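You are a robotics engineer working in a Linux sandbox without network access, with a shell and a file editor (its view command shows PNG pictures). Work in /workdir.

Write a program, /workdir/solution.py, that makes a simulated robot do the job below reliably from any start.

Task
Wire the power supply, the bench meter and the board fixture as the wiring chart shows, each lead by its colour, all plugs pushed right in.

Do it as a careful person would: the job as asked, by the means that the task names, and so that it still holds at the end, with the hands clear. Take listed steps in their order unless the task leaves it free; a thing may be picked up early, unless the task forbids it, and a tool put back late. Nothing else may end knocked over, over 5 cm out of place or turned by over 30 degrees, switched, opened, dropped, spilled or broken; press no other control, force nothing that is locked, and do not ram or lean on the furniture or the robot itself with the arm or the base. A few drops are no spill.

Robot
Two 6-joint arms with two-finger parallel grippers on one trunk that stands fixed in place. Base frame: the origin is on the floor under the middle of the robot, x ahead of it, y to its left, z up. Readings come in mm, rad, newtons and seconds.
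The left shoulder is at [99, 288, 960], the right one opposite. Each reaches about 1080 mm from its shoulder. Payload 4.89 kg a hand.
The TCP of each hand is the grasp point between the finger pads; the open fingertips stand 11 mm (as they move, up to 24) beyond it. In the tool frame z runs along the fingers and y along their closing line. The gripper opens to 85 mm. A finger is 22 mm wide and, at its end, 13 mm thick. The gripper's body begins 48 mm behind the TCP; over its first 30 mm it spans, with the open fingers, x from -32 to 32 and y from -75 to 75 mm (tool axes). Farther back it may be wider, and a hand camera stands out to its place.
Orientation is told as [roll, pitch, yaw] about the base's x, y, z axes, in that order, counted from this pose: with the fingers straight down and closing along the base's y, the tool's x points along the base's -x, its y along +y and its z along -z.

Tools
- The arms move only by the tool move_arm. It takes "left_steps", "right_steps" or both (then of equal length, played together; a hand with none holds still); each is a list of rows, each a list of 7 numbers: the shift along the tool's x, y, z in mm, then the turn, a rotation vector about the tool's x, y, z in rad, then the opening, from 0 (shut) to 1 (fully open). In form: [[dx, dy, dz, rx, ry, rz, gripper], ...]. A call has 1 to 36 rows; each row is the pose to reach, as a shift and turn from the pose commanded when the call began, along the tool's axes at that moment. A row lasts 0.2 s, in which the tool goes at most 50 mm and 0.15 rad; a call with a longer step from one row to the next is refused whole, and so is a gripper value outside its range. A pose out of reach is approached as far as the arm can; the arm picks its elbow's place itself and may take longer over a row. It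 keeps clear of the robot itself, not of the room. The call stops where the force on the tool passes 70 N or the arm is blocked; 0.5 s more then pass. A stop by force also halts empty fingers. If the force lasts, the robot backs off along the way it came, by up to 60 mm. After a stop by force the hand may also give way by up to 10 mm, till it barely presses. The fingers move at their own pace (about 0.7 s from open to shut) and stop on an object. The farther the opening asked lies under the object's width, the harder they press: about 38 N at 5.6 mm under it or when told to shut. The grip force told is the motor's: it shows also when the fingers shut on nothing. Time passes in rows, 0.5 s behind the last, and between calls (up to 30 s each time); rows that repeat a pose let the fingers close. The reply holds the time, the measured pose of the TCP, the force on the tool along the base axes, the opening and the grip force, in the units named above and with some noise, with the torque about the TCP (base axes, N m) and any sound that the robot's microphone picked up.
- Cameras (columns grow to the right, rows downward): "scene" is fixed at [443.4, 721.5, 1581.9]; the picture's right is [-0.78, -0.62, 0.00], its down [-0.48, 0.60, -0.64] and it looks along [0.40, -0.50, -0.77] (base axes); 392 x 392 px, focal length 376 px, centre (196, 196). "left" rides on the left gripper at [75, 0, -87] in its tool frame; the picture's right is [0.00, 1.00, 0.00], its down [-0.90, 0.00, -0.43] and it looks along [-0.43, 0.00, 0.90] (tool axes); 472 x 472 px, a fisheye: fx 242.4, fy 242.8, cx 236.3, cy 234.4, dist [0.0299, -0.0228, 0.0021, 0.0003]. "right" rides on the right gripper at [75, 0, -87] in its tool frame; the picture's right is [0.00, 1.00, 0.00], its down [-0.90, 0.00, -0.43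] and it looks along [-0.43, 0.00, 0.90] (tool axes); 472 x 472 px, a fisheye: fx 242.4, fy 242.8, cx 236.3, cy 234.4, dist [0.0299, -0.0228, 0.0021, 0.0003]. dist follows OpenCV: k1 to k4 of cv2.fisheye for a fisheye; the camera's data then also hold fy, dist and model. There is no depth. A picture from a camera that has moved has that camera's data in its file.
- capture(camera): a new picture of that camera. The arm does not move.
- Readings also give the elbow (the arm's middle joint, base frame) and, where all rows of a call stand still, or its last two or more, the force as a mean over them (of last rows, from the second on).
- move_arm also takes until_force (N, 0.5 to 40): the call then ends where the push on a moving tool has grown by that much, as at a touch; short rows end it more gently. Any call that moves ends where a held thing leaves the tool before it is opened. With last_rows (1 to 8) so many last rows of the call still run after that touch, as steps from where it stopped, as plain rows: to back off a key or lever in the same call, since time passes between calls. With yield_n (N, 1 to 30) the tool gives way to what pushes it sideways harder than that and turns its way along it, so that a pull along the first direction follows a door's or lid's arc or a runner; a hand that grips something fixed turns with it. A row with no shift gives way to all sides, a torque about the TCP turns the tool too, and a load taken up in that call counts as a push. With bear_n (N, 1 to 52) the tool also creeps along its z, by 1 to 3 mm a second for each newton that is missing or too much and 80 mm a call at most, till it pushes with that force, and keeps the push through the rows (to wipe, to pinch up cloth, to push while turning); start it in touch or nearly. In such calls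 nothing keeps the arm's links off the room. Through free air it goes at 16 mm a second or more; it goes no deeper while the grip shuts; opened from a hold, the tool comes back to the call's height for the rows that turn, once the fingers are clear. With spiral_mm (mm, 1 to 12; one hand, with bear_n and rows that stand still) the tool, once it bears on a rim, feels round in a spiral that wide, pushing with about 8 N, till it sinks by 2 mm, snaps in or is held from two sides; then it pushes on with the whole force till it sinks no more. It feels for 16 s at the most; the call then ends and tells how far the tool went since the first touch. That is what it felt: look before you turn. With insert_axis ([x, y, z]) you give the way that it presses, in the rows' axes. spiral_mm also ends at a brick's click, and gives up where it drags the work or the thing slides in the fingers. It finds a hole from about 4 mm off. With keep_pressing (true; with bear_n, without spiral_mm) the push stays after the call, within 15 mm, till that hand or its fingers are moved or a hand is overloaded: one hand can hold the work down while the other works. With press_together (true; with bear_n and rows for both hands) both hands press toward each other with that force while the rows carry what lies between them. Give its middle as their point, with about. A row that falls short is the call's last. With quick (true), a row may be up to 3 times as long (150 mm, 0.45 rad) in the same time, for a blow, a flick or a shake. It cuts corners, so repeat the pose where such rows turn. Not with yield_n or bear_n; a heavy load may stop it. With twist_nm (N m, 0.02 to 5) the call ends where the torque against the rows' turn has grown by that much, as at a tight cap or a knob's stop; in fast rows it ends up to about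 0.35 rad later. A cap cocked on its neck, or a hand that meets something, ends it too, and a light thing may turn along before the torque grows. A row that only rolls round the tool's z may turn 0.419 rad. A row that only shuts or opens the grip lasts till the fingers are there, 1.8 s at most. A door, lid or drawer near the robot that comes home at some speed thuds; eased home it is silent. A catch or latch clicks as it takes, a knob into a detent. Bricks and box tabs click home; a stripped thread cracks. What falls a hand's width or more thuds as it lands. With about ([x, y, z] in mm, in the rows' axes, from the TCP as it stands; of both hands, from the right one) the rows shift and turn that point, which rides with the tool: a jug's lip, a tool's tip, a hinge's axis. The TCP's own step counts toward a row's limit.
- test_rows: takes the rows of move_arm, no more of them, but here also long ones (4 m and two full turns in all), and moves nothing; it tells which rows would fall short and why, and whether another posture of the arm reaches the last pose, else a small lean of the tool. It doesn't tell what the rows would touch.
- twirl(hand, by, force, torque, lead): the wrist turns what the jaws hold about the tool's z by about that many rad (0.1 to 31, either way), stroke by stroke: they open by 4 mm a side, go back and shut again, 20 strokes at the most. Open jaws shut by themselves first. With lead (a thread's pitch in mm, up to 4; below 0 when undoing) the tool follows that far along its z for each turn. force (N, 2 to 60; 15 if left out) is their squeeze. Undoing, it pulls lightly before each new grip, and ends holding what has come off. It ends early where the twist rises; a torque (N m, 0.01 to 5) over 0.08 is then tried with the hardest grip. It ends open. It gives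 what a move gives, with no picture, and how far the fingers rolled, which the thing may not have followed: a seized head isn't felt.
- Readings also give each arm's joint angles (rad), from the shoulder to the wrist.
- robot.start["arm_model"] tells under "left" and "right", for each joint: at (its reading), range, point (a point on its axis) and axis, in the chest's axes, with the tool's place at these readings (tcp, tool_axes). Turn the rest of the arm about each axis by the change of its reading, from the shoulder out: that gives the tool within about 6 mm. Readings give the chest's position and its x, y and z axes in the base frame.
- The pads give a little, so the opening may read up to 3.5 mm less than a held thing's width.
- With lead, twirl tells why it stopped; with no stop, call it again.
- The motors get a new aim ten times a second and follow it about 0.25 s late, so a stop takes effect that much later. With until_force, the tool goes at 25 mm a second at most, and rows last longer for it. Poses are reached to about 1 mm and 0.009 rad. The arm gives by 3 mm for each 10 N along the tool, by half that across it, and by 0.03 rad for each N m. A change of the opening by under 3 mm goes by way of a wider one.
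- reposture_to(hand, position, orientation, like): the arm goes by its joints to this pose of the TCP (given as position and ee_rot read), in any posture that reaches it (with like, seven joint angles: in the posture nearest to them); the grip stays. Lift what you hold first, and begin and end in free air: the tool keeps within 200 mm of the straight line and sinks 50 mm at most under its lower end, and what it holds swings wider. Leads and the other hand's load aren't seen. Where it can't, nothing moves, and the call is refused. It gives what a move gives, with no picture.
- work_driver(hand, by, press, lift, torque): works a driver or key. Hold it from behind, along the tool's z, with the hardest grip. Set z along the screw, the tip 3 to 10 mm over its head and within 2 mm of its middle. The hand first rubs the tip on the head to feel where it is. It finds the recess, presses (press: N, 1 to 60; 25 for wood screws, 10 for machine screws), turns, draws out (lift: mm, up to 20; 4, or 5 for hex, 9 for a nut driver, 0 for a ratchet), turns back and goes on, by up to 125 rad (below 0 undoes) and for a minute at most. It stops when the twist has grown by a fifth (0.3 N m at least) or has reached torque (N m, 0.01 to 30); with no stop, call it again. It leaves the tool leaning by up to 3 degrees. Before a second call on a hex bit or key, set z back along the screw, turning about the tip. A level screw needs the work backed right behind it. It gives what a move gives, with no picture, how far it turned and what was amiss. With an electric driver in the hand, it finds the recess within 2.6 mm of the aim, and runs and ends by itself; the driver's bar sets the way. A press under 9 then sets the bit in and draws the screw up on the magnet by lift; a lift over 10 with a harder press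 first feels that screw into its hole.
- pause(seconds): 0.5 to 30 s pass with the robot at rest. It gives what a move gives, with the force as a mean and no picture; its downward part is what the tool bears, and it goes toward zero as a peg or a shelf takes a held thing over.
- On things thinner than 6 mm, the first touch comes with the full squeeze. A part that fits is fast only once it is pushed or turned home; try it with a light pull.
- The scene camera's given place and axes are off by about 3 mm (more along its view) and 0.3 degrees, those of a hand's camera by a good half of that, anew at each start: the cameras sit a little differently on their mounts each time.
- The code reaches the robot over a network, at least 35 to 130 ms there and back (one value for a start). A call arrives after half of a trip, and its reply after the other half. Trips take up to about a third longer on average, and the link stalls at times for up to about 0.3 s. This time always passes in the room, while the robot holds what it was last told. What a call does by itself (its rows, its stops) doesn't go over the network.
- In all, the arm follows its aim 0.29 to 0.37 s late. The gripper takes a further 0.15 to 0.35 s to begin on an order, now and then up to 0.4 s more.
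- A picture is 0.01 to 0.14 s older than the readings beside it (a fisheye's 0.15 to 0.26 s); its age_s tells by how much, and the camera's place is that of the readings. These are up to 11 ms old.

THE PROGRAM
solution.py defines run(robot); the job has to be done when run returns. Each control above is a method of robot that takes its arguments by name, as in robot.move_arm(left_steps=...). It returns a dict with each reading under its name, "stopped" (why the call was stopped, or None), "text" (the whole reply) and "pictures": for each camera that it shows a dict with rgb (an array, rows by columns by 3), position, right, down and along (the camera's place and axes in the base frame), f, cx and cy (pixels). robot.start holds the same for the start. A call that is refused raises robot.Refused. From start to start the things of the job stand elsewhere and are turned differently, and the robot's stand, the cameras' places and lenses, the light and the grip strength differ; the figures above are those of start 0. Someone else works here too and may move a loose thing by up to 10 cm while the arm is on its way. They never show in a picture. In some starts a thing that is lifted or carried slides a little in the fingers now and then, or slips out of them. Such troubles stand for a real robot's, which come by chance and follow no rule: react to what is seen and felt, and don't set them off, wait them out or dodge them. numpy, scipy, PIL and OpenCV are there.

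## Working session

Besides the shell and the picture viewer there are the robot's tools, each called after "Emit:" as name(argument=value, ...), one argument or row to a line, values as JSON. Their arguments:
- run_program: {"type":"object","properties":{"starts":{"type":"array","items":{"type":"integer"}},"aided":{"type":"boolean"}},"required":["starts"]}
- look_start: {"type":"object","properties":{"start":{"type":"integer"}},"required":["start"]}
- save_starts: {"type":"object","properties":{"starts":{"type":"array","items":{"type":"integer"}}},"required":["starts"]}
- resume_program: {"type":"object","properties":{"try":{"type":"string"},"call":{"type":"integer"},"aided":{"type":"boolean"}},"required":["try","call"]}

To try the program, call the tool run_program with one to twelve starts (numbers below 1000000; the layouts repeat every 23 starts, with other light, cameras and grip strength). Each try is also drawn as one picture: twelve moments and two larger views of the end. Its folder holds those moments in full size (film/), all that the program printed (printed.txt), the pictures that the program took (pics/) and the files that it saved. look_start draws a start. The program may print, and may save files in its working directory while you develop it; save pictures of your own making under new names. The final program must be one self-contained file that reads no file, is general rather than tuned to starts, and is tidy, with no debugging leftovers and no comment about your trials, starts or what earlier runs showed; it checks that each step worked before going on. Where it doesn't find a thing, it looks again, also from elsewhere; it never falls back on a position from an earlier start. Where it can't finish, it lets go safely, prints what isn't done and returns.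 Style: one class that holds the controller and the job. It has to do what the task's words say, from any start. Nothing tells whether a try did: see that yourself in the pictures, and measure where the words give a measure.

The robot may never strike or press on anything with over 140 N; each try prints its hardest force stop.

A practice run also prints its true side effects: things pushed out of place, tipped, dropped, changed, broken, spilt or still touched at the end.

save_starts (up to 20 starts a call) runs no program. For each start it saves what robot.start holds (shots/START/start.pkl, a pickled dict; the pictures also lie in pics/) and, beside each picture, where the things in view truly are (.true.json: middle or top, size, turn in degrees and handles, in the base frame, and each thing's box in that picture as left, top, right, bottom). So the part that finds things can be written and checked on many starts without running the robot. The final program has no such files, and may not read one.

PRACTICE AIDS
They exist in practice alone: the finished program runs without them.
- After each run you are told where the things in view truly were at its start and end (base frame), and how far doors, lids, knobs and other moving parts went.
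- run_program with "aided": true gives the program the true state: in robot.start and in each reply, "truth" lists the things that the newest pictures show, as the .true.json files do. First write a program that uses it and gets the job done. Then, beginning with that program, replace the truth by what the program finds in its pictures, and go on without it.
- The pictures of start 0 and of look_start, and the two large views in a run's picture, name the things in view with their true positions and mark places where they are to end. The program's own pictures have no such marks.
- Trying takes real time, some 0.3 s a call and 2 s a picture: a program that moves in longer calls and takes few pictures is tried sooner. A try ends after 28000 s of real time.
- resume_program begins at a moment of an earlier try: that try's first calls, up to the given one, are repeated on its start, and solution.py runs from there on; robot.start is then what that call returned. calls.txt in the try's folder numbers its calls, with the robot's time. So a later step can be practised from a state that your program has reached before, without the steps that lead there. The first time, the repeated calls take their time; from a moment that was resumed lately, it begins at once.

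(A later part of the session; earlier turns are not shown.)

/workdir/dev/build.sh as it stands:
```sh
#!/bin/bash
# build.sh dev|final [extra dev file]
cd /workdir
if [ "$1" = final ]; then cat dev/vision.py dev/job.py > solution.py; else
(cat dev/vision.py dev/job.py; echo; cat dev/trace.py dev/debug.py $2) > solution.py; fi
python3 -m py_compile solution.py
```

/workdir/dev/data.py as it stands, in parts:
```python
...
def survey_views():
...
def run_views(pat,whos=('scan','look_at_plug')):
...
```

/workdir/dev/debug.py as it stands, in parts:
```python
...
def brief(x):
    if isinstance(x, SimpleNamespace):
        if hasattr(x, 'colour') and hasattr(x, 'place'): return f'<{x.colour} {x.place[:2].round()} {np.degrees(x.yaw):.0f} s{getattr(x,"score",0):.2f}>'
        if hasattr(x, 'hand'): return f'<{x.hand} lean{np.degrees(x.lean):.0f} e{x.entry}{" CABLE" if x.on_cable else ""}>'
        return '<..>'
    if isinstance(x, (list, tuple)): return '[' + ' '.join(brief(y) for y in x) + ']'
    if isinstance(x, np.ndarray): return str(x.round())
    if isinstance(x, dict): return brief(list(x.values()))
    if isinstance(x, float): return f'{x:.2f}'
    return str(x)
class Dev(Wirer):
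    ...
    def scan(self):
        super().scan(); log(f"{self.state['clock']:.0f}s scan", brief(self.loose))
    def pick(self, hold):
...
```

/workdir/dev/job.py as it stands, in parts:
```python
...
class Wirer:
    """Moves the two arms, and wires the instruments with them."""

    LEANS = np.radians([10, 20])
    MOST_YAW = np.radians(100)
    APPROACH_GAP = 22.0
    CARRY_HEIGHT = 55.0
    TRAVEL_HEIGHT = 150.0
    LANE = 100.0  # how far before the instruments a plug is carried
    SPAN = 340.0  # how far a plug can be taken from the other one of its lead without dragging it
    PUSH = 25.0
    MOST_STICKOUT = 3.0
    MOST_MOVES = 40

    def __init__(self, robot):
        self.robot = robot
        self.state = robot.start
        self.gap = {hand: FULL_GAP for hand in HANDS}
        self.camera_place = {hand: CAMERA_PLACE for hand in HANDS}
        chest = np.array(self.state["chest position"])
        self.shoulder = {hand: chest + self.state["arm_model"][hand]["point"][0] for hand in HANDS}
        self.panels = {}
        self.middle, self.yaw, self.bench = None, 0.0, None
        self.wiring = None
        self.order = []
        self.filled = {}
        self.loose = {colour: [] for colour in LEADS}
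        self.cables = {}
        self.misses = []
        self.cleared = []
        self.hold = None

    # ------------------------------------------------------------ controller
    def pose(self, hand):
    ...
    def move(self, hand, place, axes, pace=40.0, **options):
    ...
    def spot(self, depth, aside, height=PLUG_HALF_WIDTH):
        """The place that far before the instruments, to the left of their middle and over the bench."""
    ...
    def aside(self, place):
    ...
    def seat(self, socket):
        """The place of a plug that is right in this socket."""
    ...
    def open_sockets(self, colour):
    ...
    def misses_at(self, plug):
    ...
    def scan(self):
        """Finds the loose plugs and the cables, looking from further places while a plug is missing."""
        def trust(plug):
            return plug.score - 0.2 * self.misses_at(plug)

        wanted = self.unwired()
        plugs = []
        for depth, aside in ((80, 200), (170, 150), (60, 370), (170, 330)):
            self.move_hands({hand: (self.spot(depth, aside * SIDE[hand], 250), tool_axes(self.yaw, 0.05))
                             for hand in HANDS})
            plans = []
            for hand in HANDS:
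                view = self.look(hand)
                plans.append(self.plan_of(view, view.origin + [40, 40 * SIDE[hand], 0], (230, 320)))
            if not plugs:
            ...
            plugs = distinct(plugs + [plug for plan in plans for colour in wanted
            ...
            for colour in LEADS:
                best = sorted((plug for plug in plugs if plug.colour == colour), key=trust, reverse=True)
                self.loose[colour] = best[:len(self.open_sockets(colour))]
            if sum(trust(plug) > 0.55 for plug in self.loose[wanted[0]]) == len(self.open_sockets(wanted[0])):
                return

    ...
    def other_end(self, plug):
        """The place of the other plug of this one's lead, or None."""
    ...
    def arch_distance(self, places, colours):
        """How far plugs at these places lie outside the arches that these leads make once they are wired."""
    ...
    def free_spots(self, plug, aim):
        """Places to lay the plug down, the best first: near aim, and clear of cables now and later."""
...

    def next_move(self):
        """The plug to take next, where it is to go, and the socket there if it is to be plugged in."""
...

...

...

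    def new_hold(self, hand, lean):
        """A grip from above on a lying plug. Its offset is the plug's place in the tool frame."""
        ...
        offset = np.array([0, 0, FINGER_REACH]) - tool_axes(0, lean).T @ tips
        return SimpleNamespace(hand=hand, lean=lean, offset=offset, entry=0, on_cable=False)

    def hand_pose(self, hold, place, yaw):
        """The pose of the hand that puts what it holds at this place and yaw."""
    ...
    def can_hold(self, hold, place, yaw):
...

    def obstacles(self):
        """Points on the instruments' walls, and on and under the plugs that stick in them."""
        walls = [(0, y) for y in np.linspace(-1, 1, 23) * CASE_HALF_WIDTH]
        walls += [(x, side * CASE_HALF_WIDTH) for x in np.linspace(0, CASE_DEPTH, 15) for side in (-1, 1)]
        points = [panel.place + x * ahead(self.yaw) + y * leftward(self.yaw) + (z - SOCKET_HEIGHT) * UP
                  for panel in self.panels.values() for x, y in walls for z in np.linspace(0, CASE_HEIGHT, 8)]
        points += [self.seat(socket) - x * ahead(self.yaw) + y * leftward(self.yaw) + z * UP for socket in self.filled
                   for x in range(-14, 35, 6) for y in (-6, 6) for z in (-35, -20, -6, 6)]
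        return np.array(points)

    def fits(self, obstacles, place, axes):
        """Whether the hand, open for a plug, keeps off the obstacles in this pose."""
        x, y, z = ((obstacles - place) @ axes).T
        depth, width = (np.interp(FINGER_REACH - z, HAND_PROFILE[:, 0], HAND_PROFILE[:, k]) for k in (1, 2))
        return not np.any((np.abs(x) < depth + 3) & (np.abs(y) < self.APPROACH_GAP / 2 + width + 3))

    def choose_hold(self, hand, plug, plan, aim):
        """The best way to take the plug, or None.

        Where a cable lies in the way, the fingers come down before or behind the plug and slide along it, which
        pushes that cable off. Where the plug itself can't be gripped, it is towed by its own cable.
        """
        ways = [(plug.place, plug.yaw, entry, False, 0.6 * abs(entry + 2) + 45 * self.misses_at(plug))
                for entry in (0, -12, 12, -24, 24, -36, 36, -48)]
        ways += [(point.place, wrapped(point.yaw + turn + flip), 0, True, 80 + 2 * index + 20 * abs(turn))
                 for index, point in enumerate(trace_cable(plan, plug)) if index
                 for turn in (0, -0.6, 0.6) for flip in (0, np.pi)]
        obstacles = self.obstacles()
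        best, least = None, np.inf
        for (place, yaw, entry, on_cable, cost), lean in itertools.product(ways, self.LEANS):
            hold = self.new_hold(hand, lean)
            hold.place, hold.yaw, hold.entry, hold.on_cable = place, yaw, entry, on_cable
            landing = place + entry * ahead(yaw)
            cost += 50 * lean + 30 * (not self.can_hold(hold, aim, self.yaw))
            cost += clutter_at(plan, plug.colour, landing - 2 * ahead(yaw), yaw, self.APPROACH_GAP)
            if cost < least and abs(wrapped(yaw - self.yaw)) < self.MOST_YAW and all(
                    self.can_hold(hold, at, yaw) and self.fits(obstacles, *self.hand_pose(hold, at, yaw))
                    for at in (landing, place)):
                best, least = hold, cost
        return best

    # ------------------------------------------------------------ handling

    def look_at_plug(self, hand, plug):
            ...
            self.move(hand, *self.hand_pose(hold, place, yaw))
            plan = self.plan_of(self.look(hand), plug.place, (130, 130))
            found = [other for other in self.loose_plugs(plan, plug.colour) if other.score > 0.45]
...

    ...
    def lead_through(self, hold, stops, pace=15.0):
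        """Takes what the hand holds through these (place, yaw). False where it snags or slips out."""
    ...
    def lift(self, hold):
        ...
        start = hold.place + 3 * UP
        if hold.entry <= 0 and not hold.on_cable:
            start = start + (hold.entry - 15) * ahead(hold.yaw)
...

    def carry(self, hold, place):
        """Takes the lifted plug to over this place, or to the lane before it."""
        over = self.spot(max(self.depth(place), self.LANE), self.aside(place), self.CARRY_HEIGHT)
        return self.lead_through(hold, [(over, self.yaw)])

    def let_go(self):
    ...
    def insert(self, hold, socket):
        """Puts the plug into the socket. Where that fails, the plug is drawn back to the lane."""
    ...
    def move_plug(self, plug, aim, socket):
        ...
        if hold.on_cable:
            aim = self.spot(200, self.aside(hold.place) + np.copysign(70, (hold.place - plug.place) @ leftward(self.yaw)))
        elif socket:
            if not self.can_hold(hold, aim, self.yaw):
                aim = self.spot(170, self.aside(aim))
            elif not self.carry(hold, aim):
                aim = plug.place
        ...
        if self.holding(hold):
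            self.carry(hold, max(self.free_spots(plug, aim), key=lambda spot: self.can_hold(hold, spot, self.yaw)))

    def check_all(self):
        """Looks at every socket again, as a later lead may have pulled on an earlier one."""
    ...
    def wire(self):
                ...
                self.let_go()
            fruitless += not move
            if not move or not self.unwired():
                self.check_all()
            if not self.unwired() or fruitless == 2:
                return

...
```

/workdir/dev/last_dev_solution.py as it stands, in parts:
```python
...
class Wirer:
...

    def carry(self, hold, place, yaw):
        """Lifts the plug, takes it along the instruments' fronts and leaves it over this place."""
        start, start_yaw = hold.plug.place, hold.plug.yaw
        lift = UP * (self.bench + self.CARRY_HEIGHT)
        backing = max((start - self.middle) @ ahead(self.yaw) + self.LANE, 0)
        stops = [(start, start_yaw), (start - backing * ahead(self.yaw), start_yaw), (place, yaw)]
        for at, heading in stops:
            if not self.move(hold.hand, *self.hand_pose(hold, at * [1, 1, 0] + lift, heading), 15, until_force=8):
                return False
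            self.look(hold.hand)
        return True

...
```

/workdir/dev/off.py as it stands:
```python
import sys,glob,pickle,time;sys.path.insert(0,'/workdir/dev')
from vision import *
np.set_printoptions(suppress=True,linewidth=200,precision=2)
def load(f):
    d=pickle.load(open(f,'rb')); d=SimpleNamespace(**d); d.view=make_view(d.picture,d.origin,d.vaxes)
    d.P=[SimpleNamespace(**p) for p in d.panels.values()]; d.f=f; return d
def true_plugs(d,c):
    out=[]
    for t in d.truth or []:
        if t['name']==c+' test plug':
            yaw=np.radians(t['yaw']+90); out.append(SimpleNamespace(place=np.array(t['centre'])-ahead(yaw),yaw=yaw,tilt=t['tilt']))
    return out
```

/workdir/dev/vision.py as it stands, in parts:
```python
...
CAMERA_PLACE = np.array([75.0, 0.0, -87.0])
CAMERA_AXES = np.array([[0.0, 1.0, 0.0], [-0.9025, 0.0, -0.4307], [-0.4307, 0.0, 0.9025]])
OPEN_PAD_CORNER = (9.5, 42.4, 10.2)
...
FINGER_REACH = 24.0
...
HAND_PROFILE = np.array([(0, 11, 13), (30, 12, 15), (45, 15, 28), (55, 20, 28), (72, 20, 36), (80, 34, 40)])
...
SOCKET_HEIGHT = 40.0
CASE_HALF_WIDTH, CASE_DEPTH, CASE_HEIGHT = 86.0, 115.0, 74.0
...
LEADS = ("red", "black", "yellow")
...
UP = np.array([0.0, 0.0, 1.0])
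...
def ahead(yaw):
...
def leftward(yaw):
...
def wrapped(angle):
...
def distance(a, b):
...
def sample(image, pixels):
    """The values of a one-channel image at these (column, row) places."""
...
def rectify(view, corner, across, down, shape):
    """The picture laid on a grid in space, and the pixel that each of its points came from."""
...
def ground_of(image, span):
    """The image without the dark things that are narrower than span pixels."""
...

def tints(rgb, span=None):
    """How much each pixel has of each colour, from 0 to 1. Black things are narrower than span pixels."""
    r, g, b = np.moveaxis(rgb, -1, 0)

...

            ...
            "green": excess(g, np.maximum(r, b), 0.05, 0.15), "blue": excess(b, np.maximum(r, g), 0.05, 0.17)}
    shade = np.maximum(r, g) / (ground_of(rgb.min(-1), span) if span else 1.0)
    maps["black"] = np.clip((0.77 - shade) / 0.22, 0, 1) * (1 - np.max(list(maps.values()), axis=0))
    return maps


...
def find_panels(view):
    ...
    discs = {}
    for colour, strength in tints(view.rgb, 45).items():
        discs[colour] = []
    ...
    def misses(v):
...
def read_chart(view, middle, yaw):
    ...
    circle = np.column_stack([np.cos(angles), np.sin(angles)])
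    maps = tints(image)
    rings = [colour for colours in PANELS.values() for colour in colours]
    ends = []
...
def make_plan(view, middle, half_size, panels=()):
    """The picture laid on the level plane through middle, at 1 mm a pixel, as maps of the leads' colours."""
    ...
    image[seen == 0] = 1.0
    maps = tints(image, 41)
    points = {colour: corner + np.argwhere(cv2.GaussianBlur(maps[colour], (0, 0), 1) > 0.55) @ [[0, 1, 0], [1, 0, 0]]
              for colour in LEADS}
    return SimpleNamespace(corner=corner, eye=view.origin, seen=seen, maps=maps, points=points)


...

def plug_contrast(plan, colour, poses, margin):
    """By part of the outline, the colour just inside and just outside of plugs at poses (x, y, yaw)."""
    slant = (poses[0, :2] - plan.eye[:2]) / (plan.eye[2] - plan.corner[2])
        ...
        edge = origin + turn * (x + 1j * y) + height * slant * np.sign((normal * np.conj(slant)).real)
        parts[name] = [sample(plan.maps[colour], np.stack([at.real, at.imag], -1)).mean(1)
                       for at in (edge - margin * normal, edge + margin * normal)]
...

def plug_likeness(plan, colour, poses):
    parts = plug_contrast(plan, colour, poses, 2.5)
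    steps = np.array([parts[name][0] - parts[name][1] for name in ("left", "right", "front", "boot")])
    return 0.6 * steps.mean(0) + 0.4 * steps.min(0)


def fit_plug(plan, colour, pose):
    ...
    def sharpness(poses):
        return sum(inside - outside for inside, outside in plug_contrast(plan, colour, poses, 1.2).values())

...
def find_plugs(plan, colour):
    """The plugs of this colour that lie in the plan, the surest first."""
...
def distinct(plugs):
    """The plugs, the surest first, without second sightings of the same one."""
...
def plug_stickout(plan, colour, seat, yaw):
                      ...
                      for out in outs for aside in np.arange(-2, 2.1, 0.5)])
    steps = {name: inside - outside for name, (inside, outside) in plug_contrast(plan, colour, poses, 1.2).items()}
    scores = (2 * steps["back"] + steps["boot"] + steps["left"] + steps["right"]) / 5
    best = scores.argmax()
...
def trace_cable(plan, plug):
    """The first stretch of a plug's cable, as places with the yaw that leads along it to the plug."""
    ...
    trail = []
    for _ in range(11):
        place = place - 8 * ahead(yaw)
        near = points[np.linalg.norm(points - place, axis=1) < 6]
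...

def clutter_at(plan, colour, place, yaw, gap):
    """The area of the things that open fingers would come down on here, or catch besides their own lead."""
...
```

```bash
cd /workdir && python3 - <<'EOF'
import re
p='dev/vision.py'; s=open(p).read()
s=s.replace('''    shade = np.maximum(r, g) / (ground_of(rgb.min(-1), span) if span else 1.0)
    maps["black"] = np.clip((0.77 - shade) / 0.22, 0, 1) * (1 - np.max(list(maps.values()), axis=0))
    return maps
''','''    maps["black"] = darkness(rgb, span) * (1 - np.max(list(maps.values()), axis=0))
    return maps
''')
s=s.replace('''def tints(rgb, span=None):
    """How much each pixel has of each colour, from 0 to 1. Black things are narrower than span pixels."""
''','''def darkness(rgb, span=None):
    """How much darker each pixel is than its ground, from 0 to 1. Dark things are narrower than span pixels."""
    shade = rgb[..., :2].max(-1) / (ground_of(rgb.min(-1), span) if span else 1.0)
    return np.clip((0.77 - shade) / 0.22, 0, 1)


def tints(rgb, span=None):
    """How much each pixel has of each colour, from 0 to 1."""
''')
s=s.replace('''    maps = tints(image, 41)
    points =''','''    colours, dark = tints(image), darkness(image, 41)
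    maps = {colour: dark if colour == "black" else colours[colour] * (1 - dark) for colour in LEADS}
    points =''')
s=s.replace('''seen=seen, maps=maps, points=points)''','''seen=seen, maps=maps, points=points,
                           leads=np.max(list(maps.values()), axis=0))''')
s=s.replace('''def plug_contrast(plan, colour, poses, margin):
    """By part of the outline, the colour just inside and just outside of plugs at poses (x, y, yaw)."""''','''def plug_contrast(plan, strength, poses, margin):
    """By part of the outline, this map's strength just inside and just outside of plugs at poses (x, y, yaw)."""''')
s=s.replace('sample(plan.maps[colour], np.stack([at.real','sample(strength, np.stack([at.real')
s=s.replace('''    parts = plug_contrast(plan, colour, poses, 2.5)
    steps = np.array([parts[name][0] - parts[name][1] for name in ("left", "right", "front", "boot")])
    return 0.6 * steps.mean(0) + 0.4 * steps.min(0)
''','''    """How well plugs fit at these poses, from 0 to 1. Other leads may hide a part of them."""
    own, leads = (plug_contrast(plan, strength, poses, 2.5) for strength in (plan.maps[colour], plan.leads))
    steps = np.array([0.2 * own[name][0] + 0.8 * leads[name][0] - own[name][1]
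                      for name in ("left", "right", "front", "boot")])
    return (0.6 * steps.mean(0) + 0.4 * steps.min(0)) * np.minimum(own["left"][0] + own["right"][0], 1)
''')
s=s.replace('''        return sum(inside - outside for inside, outside in plug_contrast(plan, colour, poses, 1.2).values())''','''        parts = plug_contrast(plan, plan.maps[colour], poses, 1.2)
        return sum(inside - outside for inside, outside in parts.values())''')
s=s.replace('''    steps = {name: inside - outside for name, (inside, outside) in plug_contrast(plan, colour, poses, 1.2).items()}
''','''    parts = plug_contrast(plan, plan.maps[colour], poses, 1.2)
    steps = {name: inside - outside for name, (inside, outside) in parts.items()}
''')
s=s.replace('''def clutter_at(''','''def find_crossings(plan):
    """The pairs (upper, lower) of leads that cross: seen from above, the upper cable cuts the lower one in two."""
    pieces, near = {}, {}
    for colour in LEADS:
        labels, _ = ndimage.label(cv2.GaussianBlur(plan.maps[colour], (0, 0), 0.7) > 0.5)
        pieces[colour] = labels * (np.bincount(labels.ravel())[labels] > 150)
        near[colour] = ndimage.binary_dilation(pieces[colour], iterations=7)
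    crossings = set()
    for pair in itertools.permutations(LEADS, 2):
        meetings, count = ndimage.label(near[pair[0]] & near[pair[1]])
        for meeting in range(1, count + 1):
            upper, lower = (len(set(pieces[colour][meetings == meeting]) - {0}) for colour in pair)
            if lower > upper > 0:
                crossings.add(pair)
    return crossings


def clutter_at(''')
open(p,'w').write(s)
EOF
cat > dev/t8.py <<'EOF'
import sys;sys.path.insert(0,'/workdir/dev')
from data import *
def views():
    for d in survey_views():
        if d.who=='scan': d.k=int(d.f[:-2])%23; yield d
    for r in sorted(glob.glob('/workdir/runs/01[012]_*')):
        for d in itertools.islice(run_views(r,('scan',)),2): d.k=int(r.split('start')[1])%23; yield d
R=[]
for d in views():
    o=d.view.origin
    plan=make_plan(d.view,np.array([760,o[1],746.5]),(220,330),d.P)
    c=find_crossings(plan)
    if c: R.append((d.k,d.f[-20:],f'eye{o[1]:.0f}',c))
for r in sorted(R): print(*r)
EOF
(python3 dev/t8.py > /tmp/a.txt &) ; python3 dev/t5.py s 'runs/01[012]_start[0-9]' 'runs/01[012]_start1[0349]' | cut -c1-150; cat /tmp/a.txt
```

```text
1 red 245 mean [-0.98 -0.27 -0.35] sd [0.85 0.85 0.78] score [0.61 0.74 0.96]
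1 black 223 mean [-0.91  0.12 -0.09] sd [0.86 1.05 0.9 ] score [0.72 0.83 0.94]
1 yellow 312 mean [-0.69  0.16  0.63] sd [0.8  0.82 0.98] score [0.63 0.78 0.93]
0 red 107 mean [-0.51 -0.   -0.06] sd [0.79 0.8  0.69] score [0.74 0.78 1.  ]
0 black 122 mean [-0.58  0.23  0.06] sd [0.79 0.84 0.98] score [0.52 0.68 0.82]
0 yellow 138 mean [-0.29  0.15  0.12] sd [0.71 0.78 0.74] score [0.88 0.94 1.  ]
35l2 black [756. 262. 746.] weak 0.52 yawerr 2 dy -69 1
133 false
0.67 uns/012_start14/v025.pkl black [690.  68.] -37
0.64 uns/012_start14/v024.pkl black [753. 315.] -94
0.64 uns/012_start14/v022.pkl black [707.  44.] -36
0.62 uns/012_start14/v033.pkl black [785.  37.] -28
0.61 runs/011_start5/v028.pkl red [ 706. -149.] 82
0.61 runs/012_start6/v014.pkl black [825. 188.] -9
0.60 37l4 black [666. 255.] -147
0.59 uns/012_start14/v033.pkl black [ 728. -117.] -82
0.58 uns/012_start14/v024.pkl black [691.  67.] -37
0.57 runs/011_start7/v032.pkl yellow [669. 244.] -98
0.57 37l0 black [663. 253.] -148
0.55 uns/012_start14/v009.pkl black [666. 255.] -148
0.54 32l0 black [710. -69.] -176
0.53 uns/012_start14/v032.pkl black [775.  44.] 134
3 /012_start3/v009.pkl eye437 {('yellow', 'black')}
3 26l0 eye270 {('yellow', 'black')}
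4 /011_start4/v009.pkl eye339 {('yellow', 'black')}
4 27l0 eye271 {('yellow', 'black')}
14 012_start14/v009.pkl eye338 {('yellow', 'black')}
14 012_start14/v010.pkl eye-58 {('black', 'red')}
14 37l0 eye271 {('black', 'red'), ('yellow', 'black')}
14 37r0 eye-129 {('black', 'red')}
16 012_start16/v010.pkl eye-12 {('black', 'red')}
16 39r0 eye-129 {('black', 'red')}
19 012_start19/v010.pkl eye-162 {('red', 'black')}
19 42r0 eye-129 {('red', 'black')}
20 012_start20/v010.pkl eye-9 {('black', 'red')}
20 43r0 eye-131 {('black', 'red')}
```

```bash
cd /workdir && cat > dev/t10.py <<'EOF'
import sys;sys.path.insert(0,'/workdir/dev')
from data import *
R=[]
def views():
    yield from survey_views()
    for r in sorted(glob.glob('/workdir/runs/01[012]_*')):
        yield from itertools.islice(run_views(r,('look_at_plug',)),8)
for d in views():
    o=d.view.origin
    for t in true_plugs(d,'red'):
        if t.place[2]>770 or abs(t.place[1]-o[1])>200 or t.place[0]>850: continue
        c=t.place*[1,1,0]+[0,0,752]
        im,_=rectify(d.view,c-[40,40,0],np.array([1.,0,0]),np.array([0,1.,0]),(80,80))
        sh=im[...,:2].max(-1)/ground_of(im.min(-1),41); red=tints(im)['red']
        if red[40,40]<0.5: continue
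        m=red>0.8; R.append((sh[38:43,38:43].mean(),np.percentile(sh[m],10) if m.any() else 0,d.f[-20:]))
R.sort(); print(len(R)); [print(f'{a:.2f} {b:.2f}',f) for a,b,f in R[:12]+R[len(R)//2:len(R)//2+1]]
EOF
python3 dev/t10.py
```

```text
184
1.14 0.73 012_start16/v028.pkl
1.17 0.70 011_start13/v019.pkl
1.24 0.93 /011_start7/v032.pkl
1.27 0.70 43r0
1.28 0.63 32r1
1.28 0.93 012_start14/v041.pkl
1.28 1.00 011_start13/v027.pkl
1.28 0.61 25l3
1.29 0.91 012_start14/v022.pkl
1.29 0.96 011_start10/v027.pkl
1.29 0.66 /010_start1/v021.pkl
1.29 0.66 43r1
1.34 0.76 012_start20/v056.pkl
```

```bash
cd /workdir && python3 - <<'EOF'
p='dev/vision.py'; s=open(p).read()
s=s.replace('''def darkness(rgb, span=None):
    """How much darker each pixel is than its ground, from 0 to 1. Dark things are narrower than span pixels."""
    shade = rgb[..., :2].max(-1) / (ground_of(rgb.min(-1), span) if span else 1.0)
    return np.clip((0.77 - shade) / 0.22, 0, 1)


def tints(rgb, span=None):
    """How much each pixel has of each colour, from 0 to 1."""
''','''def darkness(rgb, span):
    """How much darker each pixel is than its ground, from 0 to 1. Dark things are narrower than span pixels."""
    shade = rgb[..., :2].max(-1) / ground_of(rgb.min(-1), span)
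    return np.clip((0.77 - shade) / 0.22, 0, 1)


def tints(rgb, dark):
    """How much each pixel has of each colour, from 0 to 1. What is dark and has no other colour is black."""
''')
s=s.replace('maps["black"] = darkness(rgb, span) * (1','maps["black"] = dark * (1')
s=s.replace('tints(view.rgb, 45).items()','tints(view.rgb, darkness(view.rgb, 45)).items()')
s=s.replace('''    maps = tints(image)
    rings''','''    maps = tints(image, darkness(image, 41))
    rings''')
s=s.replace('''    colours, dark = tints(image), darkness(image, 41)
    maps = {colour: dark if colour == "black" else colours[colour] * (1 - dark) for colour in LEADS}
''','''    dark = darkness(image, 41)
    maps = tints(image, dark)
''')
s=s.replace('''seen=seen, maps=maps, points=points,
                           leads=np.max(list(maps.values()), axis=0))''','''seen=seen, dark=dark, maps=maps, points=points,
                           leads=np.max([maps[colour] for colour in LEADS], axis=0))''')
s=s.replace('''        labels, _ = ndimage.label(cv2.GaussianBlur(plan.maps[colour], (0, 0), 0.7) > 0.5)
''','''        strength = plan.dark if colour == "black" else plan.maps[colour] * (1 - plan.dark)
        labels, _ = ndimage.label(cv2.GaussianBlur(strength, (0, 0), 0.7) > 0.5)
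''')
s=s.replace('''np.minimum(own["left"][0] + own["right"][0], 1)''','''np.minimum((own["left"][0] + own["right"][0]) / 1.5, 1)''')
open(p,'w').write(s)
EOF
cat > /tmp/t11.py <<'EOF'
import sys;sys.path.insert(0,'/workdir/dev')
from data import *
for f in ['012_start20/v022','012_start20/v029','012_start20/v021','012_start14/v022','012_start14/v025','012_start14/v024','012_start14/v033']:
    d=load(f'/workdir/runs/{f}.pkl'); o=d.view.origin
    plan=make_plan(d.view,np.array([760,o[1],746.5]),(220,330),d.P)
    print(f,[(p.place[:2].round(),round(p.yaw*57.3),round(p.score,2)) for p in find_plugs(plan,'black')],'true',[(t.place.round(),round(t.yaw*57.3)) for t in true_plugs(d,'black')],find_crossings(plan))
EOF
python3 /tmp/t11.py; cat dev/t2.py | head -30; cat dev/t6.py
```

```text
012_start20/v022 [(array([772., 165.]), -17, 1.0), (array([726.,   9.]), -6, 0.84)] true [(array([773., 166., 746.]), -18), (array([727.,  11., 746.]), -2)] set()
012_start20/v029 [(array([772., 166.]), -17, 0.91), (array([727.,  10.]), -3, 0.81), (array([677.,  17.]), 9, 0.39)] true [(array([773., 166., 746.]), -18), (array([727.,  11., 746.]), -2)] {('red', 'black')}
012_start20/v021 [(array([773., 168.]), -16, 0.95)] true [(array([773., 166., 746.]), -18), (array([727.,  11., 746.]), -2)] set()
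012_start14/v022 [(array([747.,   1.]), -46, 0.61), (array([704.,  47.]), -37, 0.43)] true [(array([871., 295., 780.]), 0), (array([746.,   2., 746.]), -44)] {('red', 'black')}
012_start14/v025 [(array([726.,  23.]), -49, 0.69), (array([689.,  69.]), -39, 0.5)] true [(array([871., 295., 780.]), 0), (array([726.,  22., 746.]), -47)] set()
012_start14/v024 [(array([725.,  23.]), -49, 0.88)] true [(array([871., 295., 780.]), 0), (array([726.,  22., 746.]), -47)] set()
012_start14/v033 [(array([856., -16.]), -32, 0.67), (array([784.,  37.]), -28, 0.49)] true [(array([871., 294., 780.]), 0), (array([856., -16., 746.]), -32)] {('red', 'black')}
import sys,glob;sys.path.insert(0,'dev')
from vis0 import *
import copy
from scipy.ndimage import map_coordinates
Am=np.array([[0,1,0],[-.9025,0,-.4307],[-.4307,0,.9025]])
def climb(score,x,step,levels):
    x=np.array(x,float); step=np.array(step,float)
    G=np.stack(np.meshgrid(*[np.arange(-2,3)]*len(x),indexing='ij'),-1).reshape(-1,len(x))
    for _ in range(levels):
        C=x+G*step; s=score(C); x=C[s.argmax()]; step=step*.6
    return x,s.max()
def pads(X,G,Z):
    E=[]
    for s in(-1,1):
        for a,b in (((X,G+1.5,Z),(X,G+6,Z)),((X-3,G,Z),(3-X,G,Z)),((-X,G,Z-3),(-X,G,Z-28))):
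            E.append(np.linspace(a,b,10)*[1,s,1])
    return np.array(E)
def fit(c,img,geo):
    E=pads(*geo); uv=c.project(E); t=uv[:,-1]-uv[:,0]; n=np.c_[t[:,1],-t[:,0]]/np.linalg.norm(t,axis=1)[:,None]
    mid=c.project(np.array([[0,s*(geo[1]+3),geo[2]-12] for s in(-1,-1,-1,1,1,1)])); n*=np.sign(((uv.mean(1)-mid)*n).sum(1))[:,None]
    x=np.zeros(3)
    for d,st in((3,2),(1,.4)):
        def sc(C):
            u=c.project(E[None]-C[:,None,None]); f=lambda w:map_coordinates(img,[w[...,1],w[...,0]],order=1)
            return (f(u+n[:,None]*d)-f(u-n[:,None]*d)).mean((1,2))
        x,s=climb(sc,x,[st]*3,6)
    return x,s
D=[]
for d in sorted(glob.glob('runs/00[56]_start*'),key=lambda s:int(s.split('start')[1])):
    for h,names in(('left',['l0','l1','l2','l3','l4']),('right',['r0','r1'])):
import sys;sys.path.insert(0,'/workdir/dev')
from data import *
import t3
L=pickle.load(open('/workdir/dev/layouts.pkl','rb'))
def views():
    if 's' in sys.argv[1]:
      for d in survey_views(): yield d.f,int(d.f[:2]),d.view
    for pat in sys.argv[2:]:
      for r in sorted(glob.glob(pat)):
        for f in sorted(glob.glob(r+'/v0[01]?.pkl')):
            d=load(f)
            if d.who in('find_instruments','measure_panel'): yield f[5:]+d.hand[0],int(r.split('start')[1]),d.view
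M=[];T=[];bad=0;n=0
for f,s,v in views():
    t0=time.time(); P=find_panels(v); T.append(time.time()-t0)
    for k in PANELS:
        q=np.array([885,L[s%23]['panels'][k][1],780]); px=project(v,[q+[0,55,0],q,q-[0,55,0]])
        vis=(px[:,1]<240).all() and (np.linalg.norm(px-236,axis=1)<225).all() and abs(q[1]-v.origin[1])<230
        n+=vis
        if k in P:
            e=distance(P[k].place,q); M.append(P[k].misfit)
            if e>20: print('WRONG',f,k,P[k].place,round(P[k].misfit,1),round(q[1]-v.origin[1]))
        elif vis: print('miss',f,k,round(q[1]-v.origin[1]))
print(n,len(M),np.percentile(M,[50,90,99]),max(T))
```

```bash
cd /workdir && python3 - <<'EOF'
p='dev/job.py'; s=open(p).read()
def rep(a,b):
    global s
    assert s.count(a)==1,(s.count(a),a)
    s=s.replace(a,b)
rep('''    MOST_YAW = np.radians(100)
''','''    MOST_YAW = np.radians(135)
''')
rep('''    SPAN = 340.0  # how far a plug can be taken from the other one of its lead without dragging it
''','''    SPAN = 340.0  # how far a plug can be taken from the other one of its lead without dragging it
    MOST_DEPTH = 225.0  # a plug that lies farther before the instruments may be dragged off the bench
''')
rep('''        self.cables = {}
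        self.misses = []
        self.cleared = []
''','''        self.cables = {}
        self.crossings = set()
        self.misses = []
        self.cleared = []
''')
rep('''            return plug.score - 0.2 * self.misses_at(plug)
''','''            return plug.score - 0.1 * self.misses_at(plug)
''')
rep('''for colour in LEADS}
            plugs = distinct(''','''for colour in LEADS}
                self.crossings = set().union(*map(find_crossings, plans))
            plugs = distinct(''')
rep('''                best = sorted((plug for plug in plugs if plug.colour == colour), key=trust, reverse=True)
                self.loose[colour] = best[:len(self.open_sockets(colour))]
            if sum(trust(plug) > 0.55 for plug''','''                likely = [plug for plug in plugs if plug.colour == colour and trust(plug) > 0.5]
                self.loose[colour] = sorted(likely, key=trust, reverse=True)[:len(self.open_sockets(colour))]
            if sum(trust(plug) > 0.6 for plug''')
a=s.index('    def next_move(self):'); b=s.index('    def new_hold(')
s=s[:a]+'''    def untangling_moves(self):
        """Moves that take a lead back off one that it lies across. Moving the lower one would hook them together."""
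        covered = [lower for _, lower in self.crossings]
        for upper, lower in sorted(self.crossings, key=lambda pair: (pair[0] in covered, pair)):
            asides = {colour: np.array([self.aside(plug.place) for plug in self.loose[colour]])
                      for colour in (upper, lower)}
            if not self.filled and len(asides[upper]) == len(asides[lower]) == 2:
                side = np.sign(asides[upper].sum() - asides[lower].sum())
                plug = self.loose[upper][np.argmin(side * asides[upper])]
                edge = np.max(side * asides[lower])
                if side * self.aside(plug.place) < edge + 30:
                    yield plug, self.spot(self.depth(plug.place), side * (edge + 70))

    def clearing_moves(self):
        """Moves that take a plug out of the place where an earlier lead is to hang."""
        unwired = self.unwired()
        for index, colour in enumerate(unwired):
            plugs = sorted(self.loose[colour], key=lambda plug: -abs(self.aside(plug.place)))
            for plug in plugs:
                if self.arch_distance(plug.place, unwired[:index]) < 28:
                    yield plug, self.spot(self.depth(plug.place), np.copysign(290, self.aside(plugs[0].place)))

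    def wiring_move(self, colour):
        """The next move of this lead. One that lies far from its sockets is walked there, plug by plug."""
        plugs = sorted(self.loose[colour], key=lambda plug: self.aside(plug.place))
        sockets = self.open_sockets(colour)
        if len(plugs) == 1:
            socket = min(sockets, key=lambda socket: distance(self.seat(socket), plugs[0].place))
            return plugs[0], self.seat(socket), socket

        moves = [(plug, self.seat(socket), socket) for plug, socket in zip(plugs, sockets)]
        trailing, leading = sorted(moves, key=lambda move: distance(move[1], self.other_end(move[0])))
        if self.depth(trailing[0].place) > self.MOST_DEPTH and not self.misses_at(trailing[0]):
            return trailing[0], self.spot(150, self.aside(trailing[0].place)), None
        if distance(leading[1], trailing[0].place) < self.SPAN:
            return leading
        side = np.sign(self.aside(leading[1]) - self.aside(trailing[1]))
        halt = self.free_spots(leading[0], self.spot(180, self.aside(trailing[1]) + 45 * side))[0]
        if side * (self.aside(halt) - self.aside(leading[0].place)) > 60:
            return leading[0], halt, None
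        return trailing

    def next_move(self):
        """The plug to take next, where it is to go, and the socket there if it is to be plugged in; or None."""
        for plug, aim in itertools.chain(self.untangling_moves(), self.clearing_moves()):
            if self.cleared.count(plug.colour) < 4:
                self.cleared.append(plug.colour)
                return plug, aim, None
        return next((self.wiring_move(colour) for colour in self.unwired() if self.loose[colour]), None)

'''+s[b:]
rep('''offset=offset, entry=0, on_cable=False)''','''offset=offset, entry=0, on_cable=False, backward=False)''')
a=s.index('    def obstacles(self):'); b=s.index('    # ------------------------------------------------------------ handling')
s=s[:a]+'''    def obstacles(self):
        """Points on the instruments' cases, and on and under the plugs that stick in them."""
        case = itertools.product(np.linspace(0, CASE_DEPTH, 13), np.linspace(-1, 1, 23) * CASE_HALF_WIDTH,
                                 np.linspace(0, CASE_HEIGHT, 8) - SOCKET_HEIGHT)
        plug = itertools.product(range(-34, 15, 6), (-6, 6), (-35, -20, -6, 6))
        axes = np.array([ahead(self.yaw), leftward(self.yaw), UP])
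        case, plug = np.array(list(case)) @ axes, np.array(list(plug)) @ axes
        return np.vstack([panel.place + case for panel in self.panels.values()]
                         + [self.seat(socket) + plug for socket in self.filled])

    def fits(self, obstacles, place, axes):
        """Whether the hand, open for a plug, and its camera keep off the obstacles in this pose."""
        points = (obstacles - place) @ axes
        x, y, z = points.T
        depth, width = (np.interp(FINGER_REACH - z, HAND_PROFILE[:, 0], HAND_PROFILE[:, k]) for k in (1, 2))
        at_hand = (np.abs(x) < depth + 3) & (np.abs(y) < self.APPROACH_GAP / 2 + width + 3)
        return not np.any(at_hand | (np.linalg.norm(points - CAMERA_PLACE, axis=1) < CAMERA_RADIUS))

    def choose_hold(self, hand, plug, plan, aim):
        """The best way to take the plug, or None.

        Where a cable lies in the way, the fingers come down before or behind the plug and slide along it, which
        pushes that cable off. A plug that points the wrong way is gripped backward, to be turned. Where the plug
        itself can't be gripped, it is towed by its own cable.
        """
        penalty = 45 * self.misses_at(plug)
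        ways = [(plug.place, plug.yaw, entry, False, False, 0.6 * abs(entry + 2) + penalty)
                for entry in (0, -12, 12, -24, 24, -36, 36, -48)]
        ways += [(plug.place, plug.yaw + np.pi, 0, False, True, 50 + penalty)]
        ways += [(point.place, point.yaw + turn + backward * np.pi, 0, True, backward,
                  80 + 2 * index + 20 * abs(turn) + 20 * backward)
                 for index, point in enumerate(trace_cable(plan, plug)) if index
                 for turn in (0, -0.6, 0.6) for backward in (False, True)]
        obstacles = self.obstacles()
        best, least = None, np.inf
        for (place, yaw, entry, on_cable, backward, cost), lean in itertools.product(ways, self.LEANS):
            hold = self.new_hold(hand, lean)
            vars(hold).update(place=place, yaw=wrapped(yaw), entry=entry, on_cable=on_cable, backward=backward)
            most_yaw = 0.7 * self.MOST_YAW if on_cable or backward else self.MOST_YAW
            landing = place + entry * ahead(yaw)
            cost += 50 * lean + 30 * (not self.can_hold(hold, aim, self.yaw))
            cost += clutter_at(plan, plug.colour, landing - 2 * ahead(yaw), yaw, self.APPROACH_GAP)
            if cost < least and abs(wrapped(yaw - self.yaw)) < most_yaw and all(
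                    self.can_hold(hold, at, yaw) and self.fits(obstacles, *self.hand_pose(hold, at, yaw))
                    for at in (landing, place)):
                best, least = hold, cost
        return best

'''+s[b:]
rep('''        if hold.entry <= 0 and not hold.on_cable:''','''        if hold.entry <= 0 and not hold.on_cable and not hold.backward:''')
rep('''    def carry(self, hold, place):
        """Takes the lifted plug to over this place, or to the lane before it."""
        over = self.spot(max(self.depth(place), self.LANE), self.aside(place), self.CARRY_HEIGHT)
        return self.lead_through(hold, [(over, self.yaw)])
''','''    def carry(self, hold, place, yaw):
        """Takes the lifted plug to over this place, or to the lane before it."""
        over = self.spot(max(self.depth(place), self.LANE), self.aside(place), self.CARRY_HEIGHT)
        return self.lead_through(hold, [(over, yaw)])

    def lay_aside(self, hold, plug, aim):
        """Carries the plug to over a free spot near aim, pointing at the instruments as far as the wrist allows."""
        yaw = self.yaw + hold.backward * np.copysign(self.MOST_YAW, hold.yaw - self.yaw)
        self.carry(hold, max(self.free_spots(plug, aim), key=lambda spot: self.can_hold(hold, spot, yaw)), yaw)
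''')
rep('''            aim = self.spot(200, self.aside(hold.place) + np.copysign(70, (hold.place - plug.place) @ leftward(self.yaw)))
        elif socket:''','''            pull = np.copysign(70, self.aside(hold.place) - self.aside(plug.place))
            aim = self.spot(200, self.aside(hold.place) + pull)
        elif hold.backward:
            aim = self.spot(170, self.aside(hold.place))
        elif socket:''')
rep('''            elif not self.carry(hold, aim):''','''            elif not self.carry(hold, aim, self.yaw):''')
rep('''            self.carry(hold, max(self.free_spots(plug, aim), key=lambda spot: self.can_hold(hold, spot, self.yaw)))
''','''            self.lay_aside(hold, plug, aim)
''')
rep('''            fruitless += not move
            if not move or not self.unwired():
                self.check_all()
            if not self.unwired() or fruitless == 2:''','''            else:
                fruitless += 1
                self.misses.clear()
            if not move or not self.unwired():
                self.check_all()
            if not self.unwired() or fruitless == 3:''')
rep('''plug.place, (130, 130))''','''plug.place, (160, 160))''')
open(p,'w').write(s)
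p='dev/vision.py'; s=open(p).read()
rep('''CAMERA_AXES =''','''CAMERA_RADIUS = 35.0
CAMERA_AXES =''')
rep('''    for _ in range(11):
        place = place - 8''','''    for _ in range(16):
        place = place - 8''')
open(p,'w').write(s)
p='dev/debug.py'; s=open(p).read()
rep('''{" CABLE" if x.on_cable else ""}>''','''{" CABLE" if x.on_cable else ""}{" BACK" if x.backward else ""}>''')
rep('''brief(self.loose))''','''brief(self.loose), self.crossings or '')''')
open(p,'w').write(s)
EOF
dev/build.sh dev && python3 dev/mont.py /tmp/m.png 2 1.6 - runs/012_start3/film/$(ls runs/012_start3/film | sed -n 4p) runs/012_start3/film/$(ls runs/012_start3/film | sed -n 8p); ls runs/012_start3/film
```

```text
00_0s.png
01_27s.png
02_52s.png
03_82s.png
04_110s.png
05_144s.png
06_177s.png
07_224s.png
08_286s.png
09_360s.png
10_452s.png
11_531s.png
```

Emit:
run_program(
  starts=[14,16,20,19,9,4],
  aided=true,
)

```text
start 14: the program ran to its end; ended at 608 s after 327 calls; force stops 0; side effects: none; picture: runs/013_start14/film.png
truly, at the start (base frame, mm): yellow test lead middle [622.0, 326.0, 742.0]; yellow test plug middle [715.0, 434.0, 746.0], turned -75.0 degrees; yellow test plug middle [758.0, 270.0, 747.0], turned -78.0 degrees; black test lead middle [674.0, 185.0, 744.0]; black test plug middle [817.0, 212.0, 746.0], turned -116.0 degrees; black test plug middle [745.0, 58.0, 746.0], turned -116.0 degrees; red test lead middle [671.0, 33.0, 743.0]; red test plug middle [816.0, 40.0, 746.0], turned -123.0 degrees; red test plug middle [724.0, -102.0, 746.0], turned -123.0 degrees
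truly, at the end (base frame, mm): yellow test lead middle [756.0, 19.0, 758.0]; yellow test plug middle [872.0, 95.0, 780.0], turned -90.0 degrees; yellow test plug middle [872.0, -60.0, 780.0], turned -90.0 degrees; black test lead middle [781.0, 139.0, 757.0]; black test plug middle [872.0, 295.0, 780.0], turned -90.0 degrees; black test plug middle [872.0, -15.0, 780.0], turned -90.0 degrees; red test lead middle [759.0, 239.0, 758.0]; red test plug middle [872.0, 340.0, 780.0], turned -90.0 degrees; red test plug middle [872.0, 140.0, 780.0], turned -90.0 degrees
Done: all six plugs are right in.

start 16: the program ran to its end; ended at 711 s after 379 calls; force stops 0; side effects: none; picture: runs/013_start16/film.png
truly, at the start (base frame, mm): yellow test lead middle [687.0, 443.0, 743.0]; yellow test plug middle [828.0, 479.0, 746.0], turned -111.0 degrees; yellow test plug middle [766.0, 321.0, 746.0], turned -111.0 degrees; black test lead middle [699.0, 52.0, 744.0]; black test plug middle [801.0, 155.0, 746.0], turned -81.0 degrees; black test plug middle [829.0, -13.0, 746.0], turned -81.0 degrees; red test lead middle [705.0, -73.0, 743.0]; red test plug middle [805.0, 32.0, 746.0], turned -79.0 degrees; red test plug middle [837.0, -135.0, 746.0], turned -79.0 degrees
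truly, at the end (base frame, mm): yellow test lead middle [756.0, 69.0, 758.0]; yellow test plug middle [872.0, 145.0, 780.0], turned -90.0 degrees; yellow test plug middle [872.0, -10.0, 780.0], turned -90.0 degrees; black test lead middle [781.0, 191.0, 756.0]; black test plug middle [872.0, 344.0, 780.0], turned -90.0 degrees; black test plug middle [872.0, 35.0, 780.0], turned -90.0 degrees; red test lead middle [759.0, 288.0, 758.0]; red test plug middle [872.0, 390.0, 780.0], turned -90.0 degrees; red test plug middle [872.0, 190.0, 780.0], turned -90.0 degrees
Done: all six plugs are right in.

start 20: the program ran to its end; ended at 631 s after 339 calls; force stops 0; side effects: none; picture: runs/013_start20/film.png
truly, at the start (base frame, mm): yellow test lead middle [584.0, 348.0, 737.0]; yellow test plug middle [663.0, 470.0, 746.0], turned -69.0 degrees; yellow test plug middle [724.0, 311.0, 746.0], turned -69.0 degrees; black test lead middle [634.0, 120.0, 743.0]; black test plug middle [774.0, 166.0, 746.0], turned -108.0 degrees; black test plug middle [716.0, -2.0, 747.0], turned -110.0 degrees; red test lead middle [674.0, -14.0, 743.0]; red test plug middle [814.0, 24.0, 746.0], turned -111.0 degrees; red test plug middle [754.0, -135.0, 746.0], turned -111.0 degrees
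truly, at the end (base frame, mm): yellow test lead middle [756.0, 69.0, 758.0]; yellow test plug middle [872.0, 145.0, 780.0], turned -90.0 degrees; yellow test plug middle [872.0, -10.0, 780.0], turned -90.0 degrees; black test lead middle [781.0, 191.0, 757.0]; black test plug middle [872.0, 345.0, 780.0], turned -90.0 degrees; black test plug middle [872.0, 35.0, 780.0], turned -90.0 degrees; red test lead middle [759.0, 288.0, 758.0]; red test plug middle [872.0, 389.0, 780.0], turned -89.0 degrees; red test plug middle [872.0, 190.0, 780.0], turned -90.0 degrees
Done: all six plugs are right in.

start 19: the program ran to its end; ended at 535 s after 307 calls; force stops 0; side effects: none; picture: runs/013_start19/film.png
truly, at the start (base frame, mm): yellow test lead middle [586.0, 179.0, 735.0]; yellow test plug middle [638.0, 315.0, 746.0], turned -57.0 degrees; yellow test plug middle [730.0, 172.0, 746.0], turned -57.0 degrees; black test lead middle [709.0, -62.0, 743.0]; black test plug middle [828.0, 23.0, 746.0], turned -91.0 degrees; black test plug middle [823.0, -148.0, 746.0], turned -88.0 degrees; red test lead middle [698.0, -130.0, 744.0]; red test plug middle [834.0, -67.0, 746.0], turned -99.0 degrees; red test plug middle [794.0, -232.0, 746.0], turned -97.0 degrees
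truly, at the end (base frame, mm): yellow test lead middle [774.0, -118.0, 773.0]; yellow test plug middle [872.0, -160.0, 780.0], turned -90.0 degrees; yellow test plug middle [872.0, -5.0, 780.0], turned -90.0 degrees; black test lead middle [782.0, 39.0, 756.0]; black test plug middle [872.0, 194.0, 780.0], turned -90.0 degrees; black test plug middle [872.0, -115.0, 780.0], turned -90.0 degrees; red test lead middle [759.0, 138.0, 758.0]; red test plug middle [872.0, 240.0, 780.0], turned -90.0 degrees; red test plug middle [872.0, 40.0, 780.0], turned -90.0 degrees
Done: all six plugs are right in.

start 9: the program ran to its end; ended at 543 s after 297 calls; force stops 0; side effects: none; picture: runs/013_start9/film.png
truly, at the start (base frame, mm): yellow test lead middle [642.0, 195.0, 743.0]; yellow test plug middle [694.0, 331.0, 746.0], turned -57.0 degrees; yellow test plug middle [787.0, 188.0, 746.0], turned -57.0 degrees; black test lead middle [697.0, 8.0, 743.0]; black test plug middle [799.0, 105.0, 746.0], turned -79.0 degrees; black test plug middle [833.0, -61.0, 746.0], turned -79.0 degrees; red test lead middle [657.0, -219.0, 743.0]; red test plug middle [716.0, -86.0, 746.0], turned -60.0 degrees; red test plug middle [802.0, -232.0, 746.0], turned -60.0 degrees
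truly, at the end (base frame, mm): yellow test lead middle [756.0, -81.0, 758.0]; yellow test plug middle [872.0, -5.0, 780.0], turned -90.0 degrees; yellow test plug middle [872.0, -160.0, 780.0], turned -90.0 degrees; black test lead middle [779.0, 44.0, 758.0]; black test plug middle [872.0, 195.0, 780.0], turned -90.0 degrees; black test plug middle [872.0, -115.0, 780.0], turned -90.0 degrees; red test lead middle [759.0, 138.0, 758.0]; red test plug middle [872.0, 240.0, 780.0], turned -90.0 degrees; red test plug middle [872.0, 40.0, 780.0], turned -90.0 degrees
Done: all six plugs are right in.

start 4: the program ran to its end; ended at 542 s after 300 calls; force stops 0; side effects: none; picture: runs/013_start4/film.png
truly, at the start (base frame, mm): yellow test lead middle [681.0, 327.0, 743.0]; yellow test plug middle [825.0, 336.0, 746.0], turned -122.0 degrees; yellow test plug middle [736.0, 192.0, 747.0], turned -123.0 degrees; black test lead middle [693.0, 150.0, 743.0]; black test plug middle [798.0, 250.0, 746.0], turned -82.0 degrees; black test plug middle [821.0, 81.0, 746.0], turned -82.0 degrees; red test lead middle [753.0, -267.0, 743.0]; red test plug middle [803.0, -130.0, 746.0], turned -56.0 degrees; red test plug middle [898.0, -271.0, 746.0], turned -56.0 degrees
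truly, at the end (base frame, mm): yellow test lead middle [756.0, 19.0, 758.0]; yellow test plug middle [872.0, 95.0, 780.0], turned -90.0 degrees; yellow test plug middle [872.0, -60.0, 780.0], turned -90.0 degrees; black test lead middle [781.0, 139.0, 757.0]; black test plug middle [872.0, 295.0, 780.0], turned -90.0 degrees; black test plug middle [872.0, -15.0, 780.0], turned -90.0 degrees; red test lead middle [759.0, 239.0, 758.0]; red test plug middle [872.0, 340.0, 780.0], turned -90.0 degrees; red test plug middle [872.0, 140.0, 780.0], turned -90.0 degrees
Done: all six plugs are right in.
```

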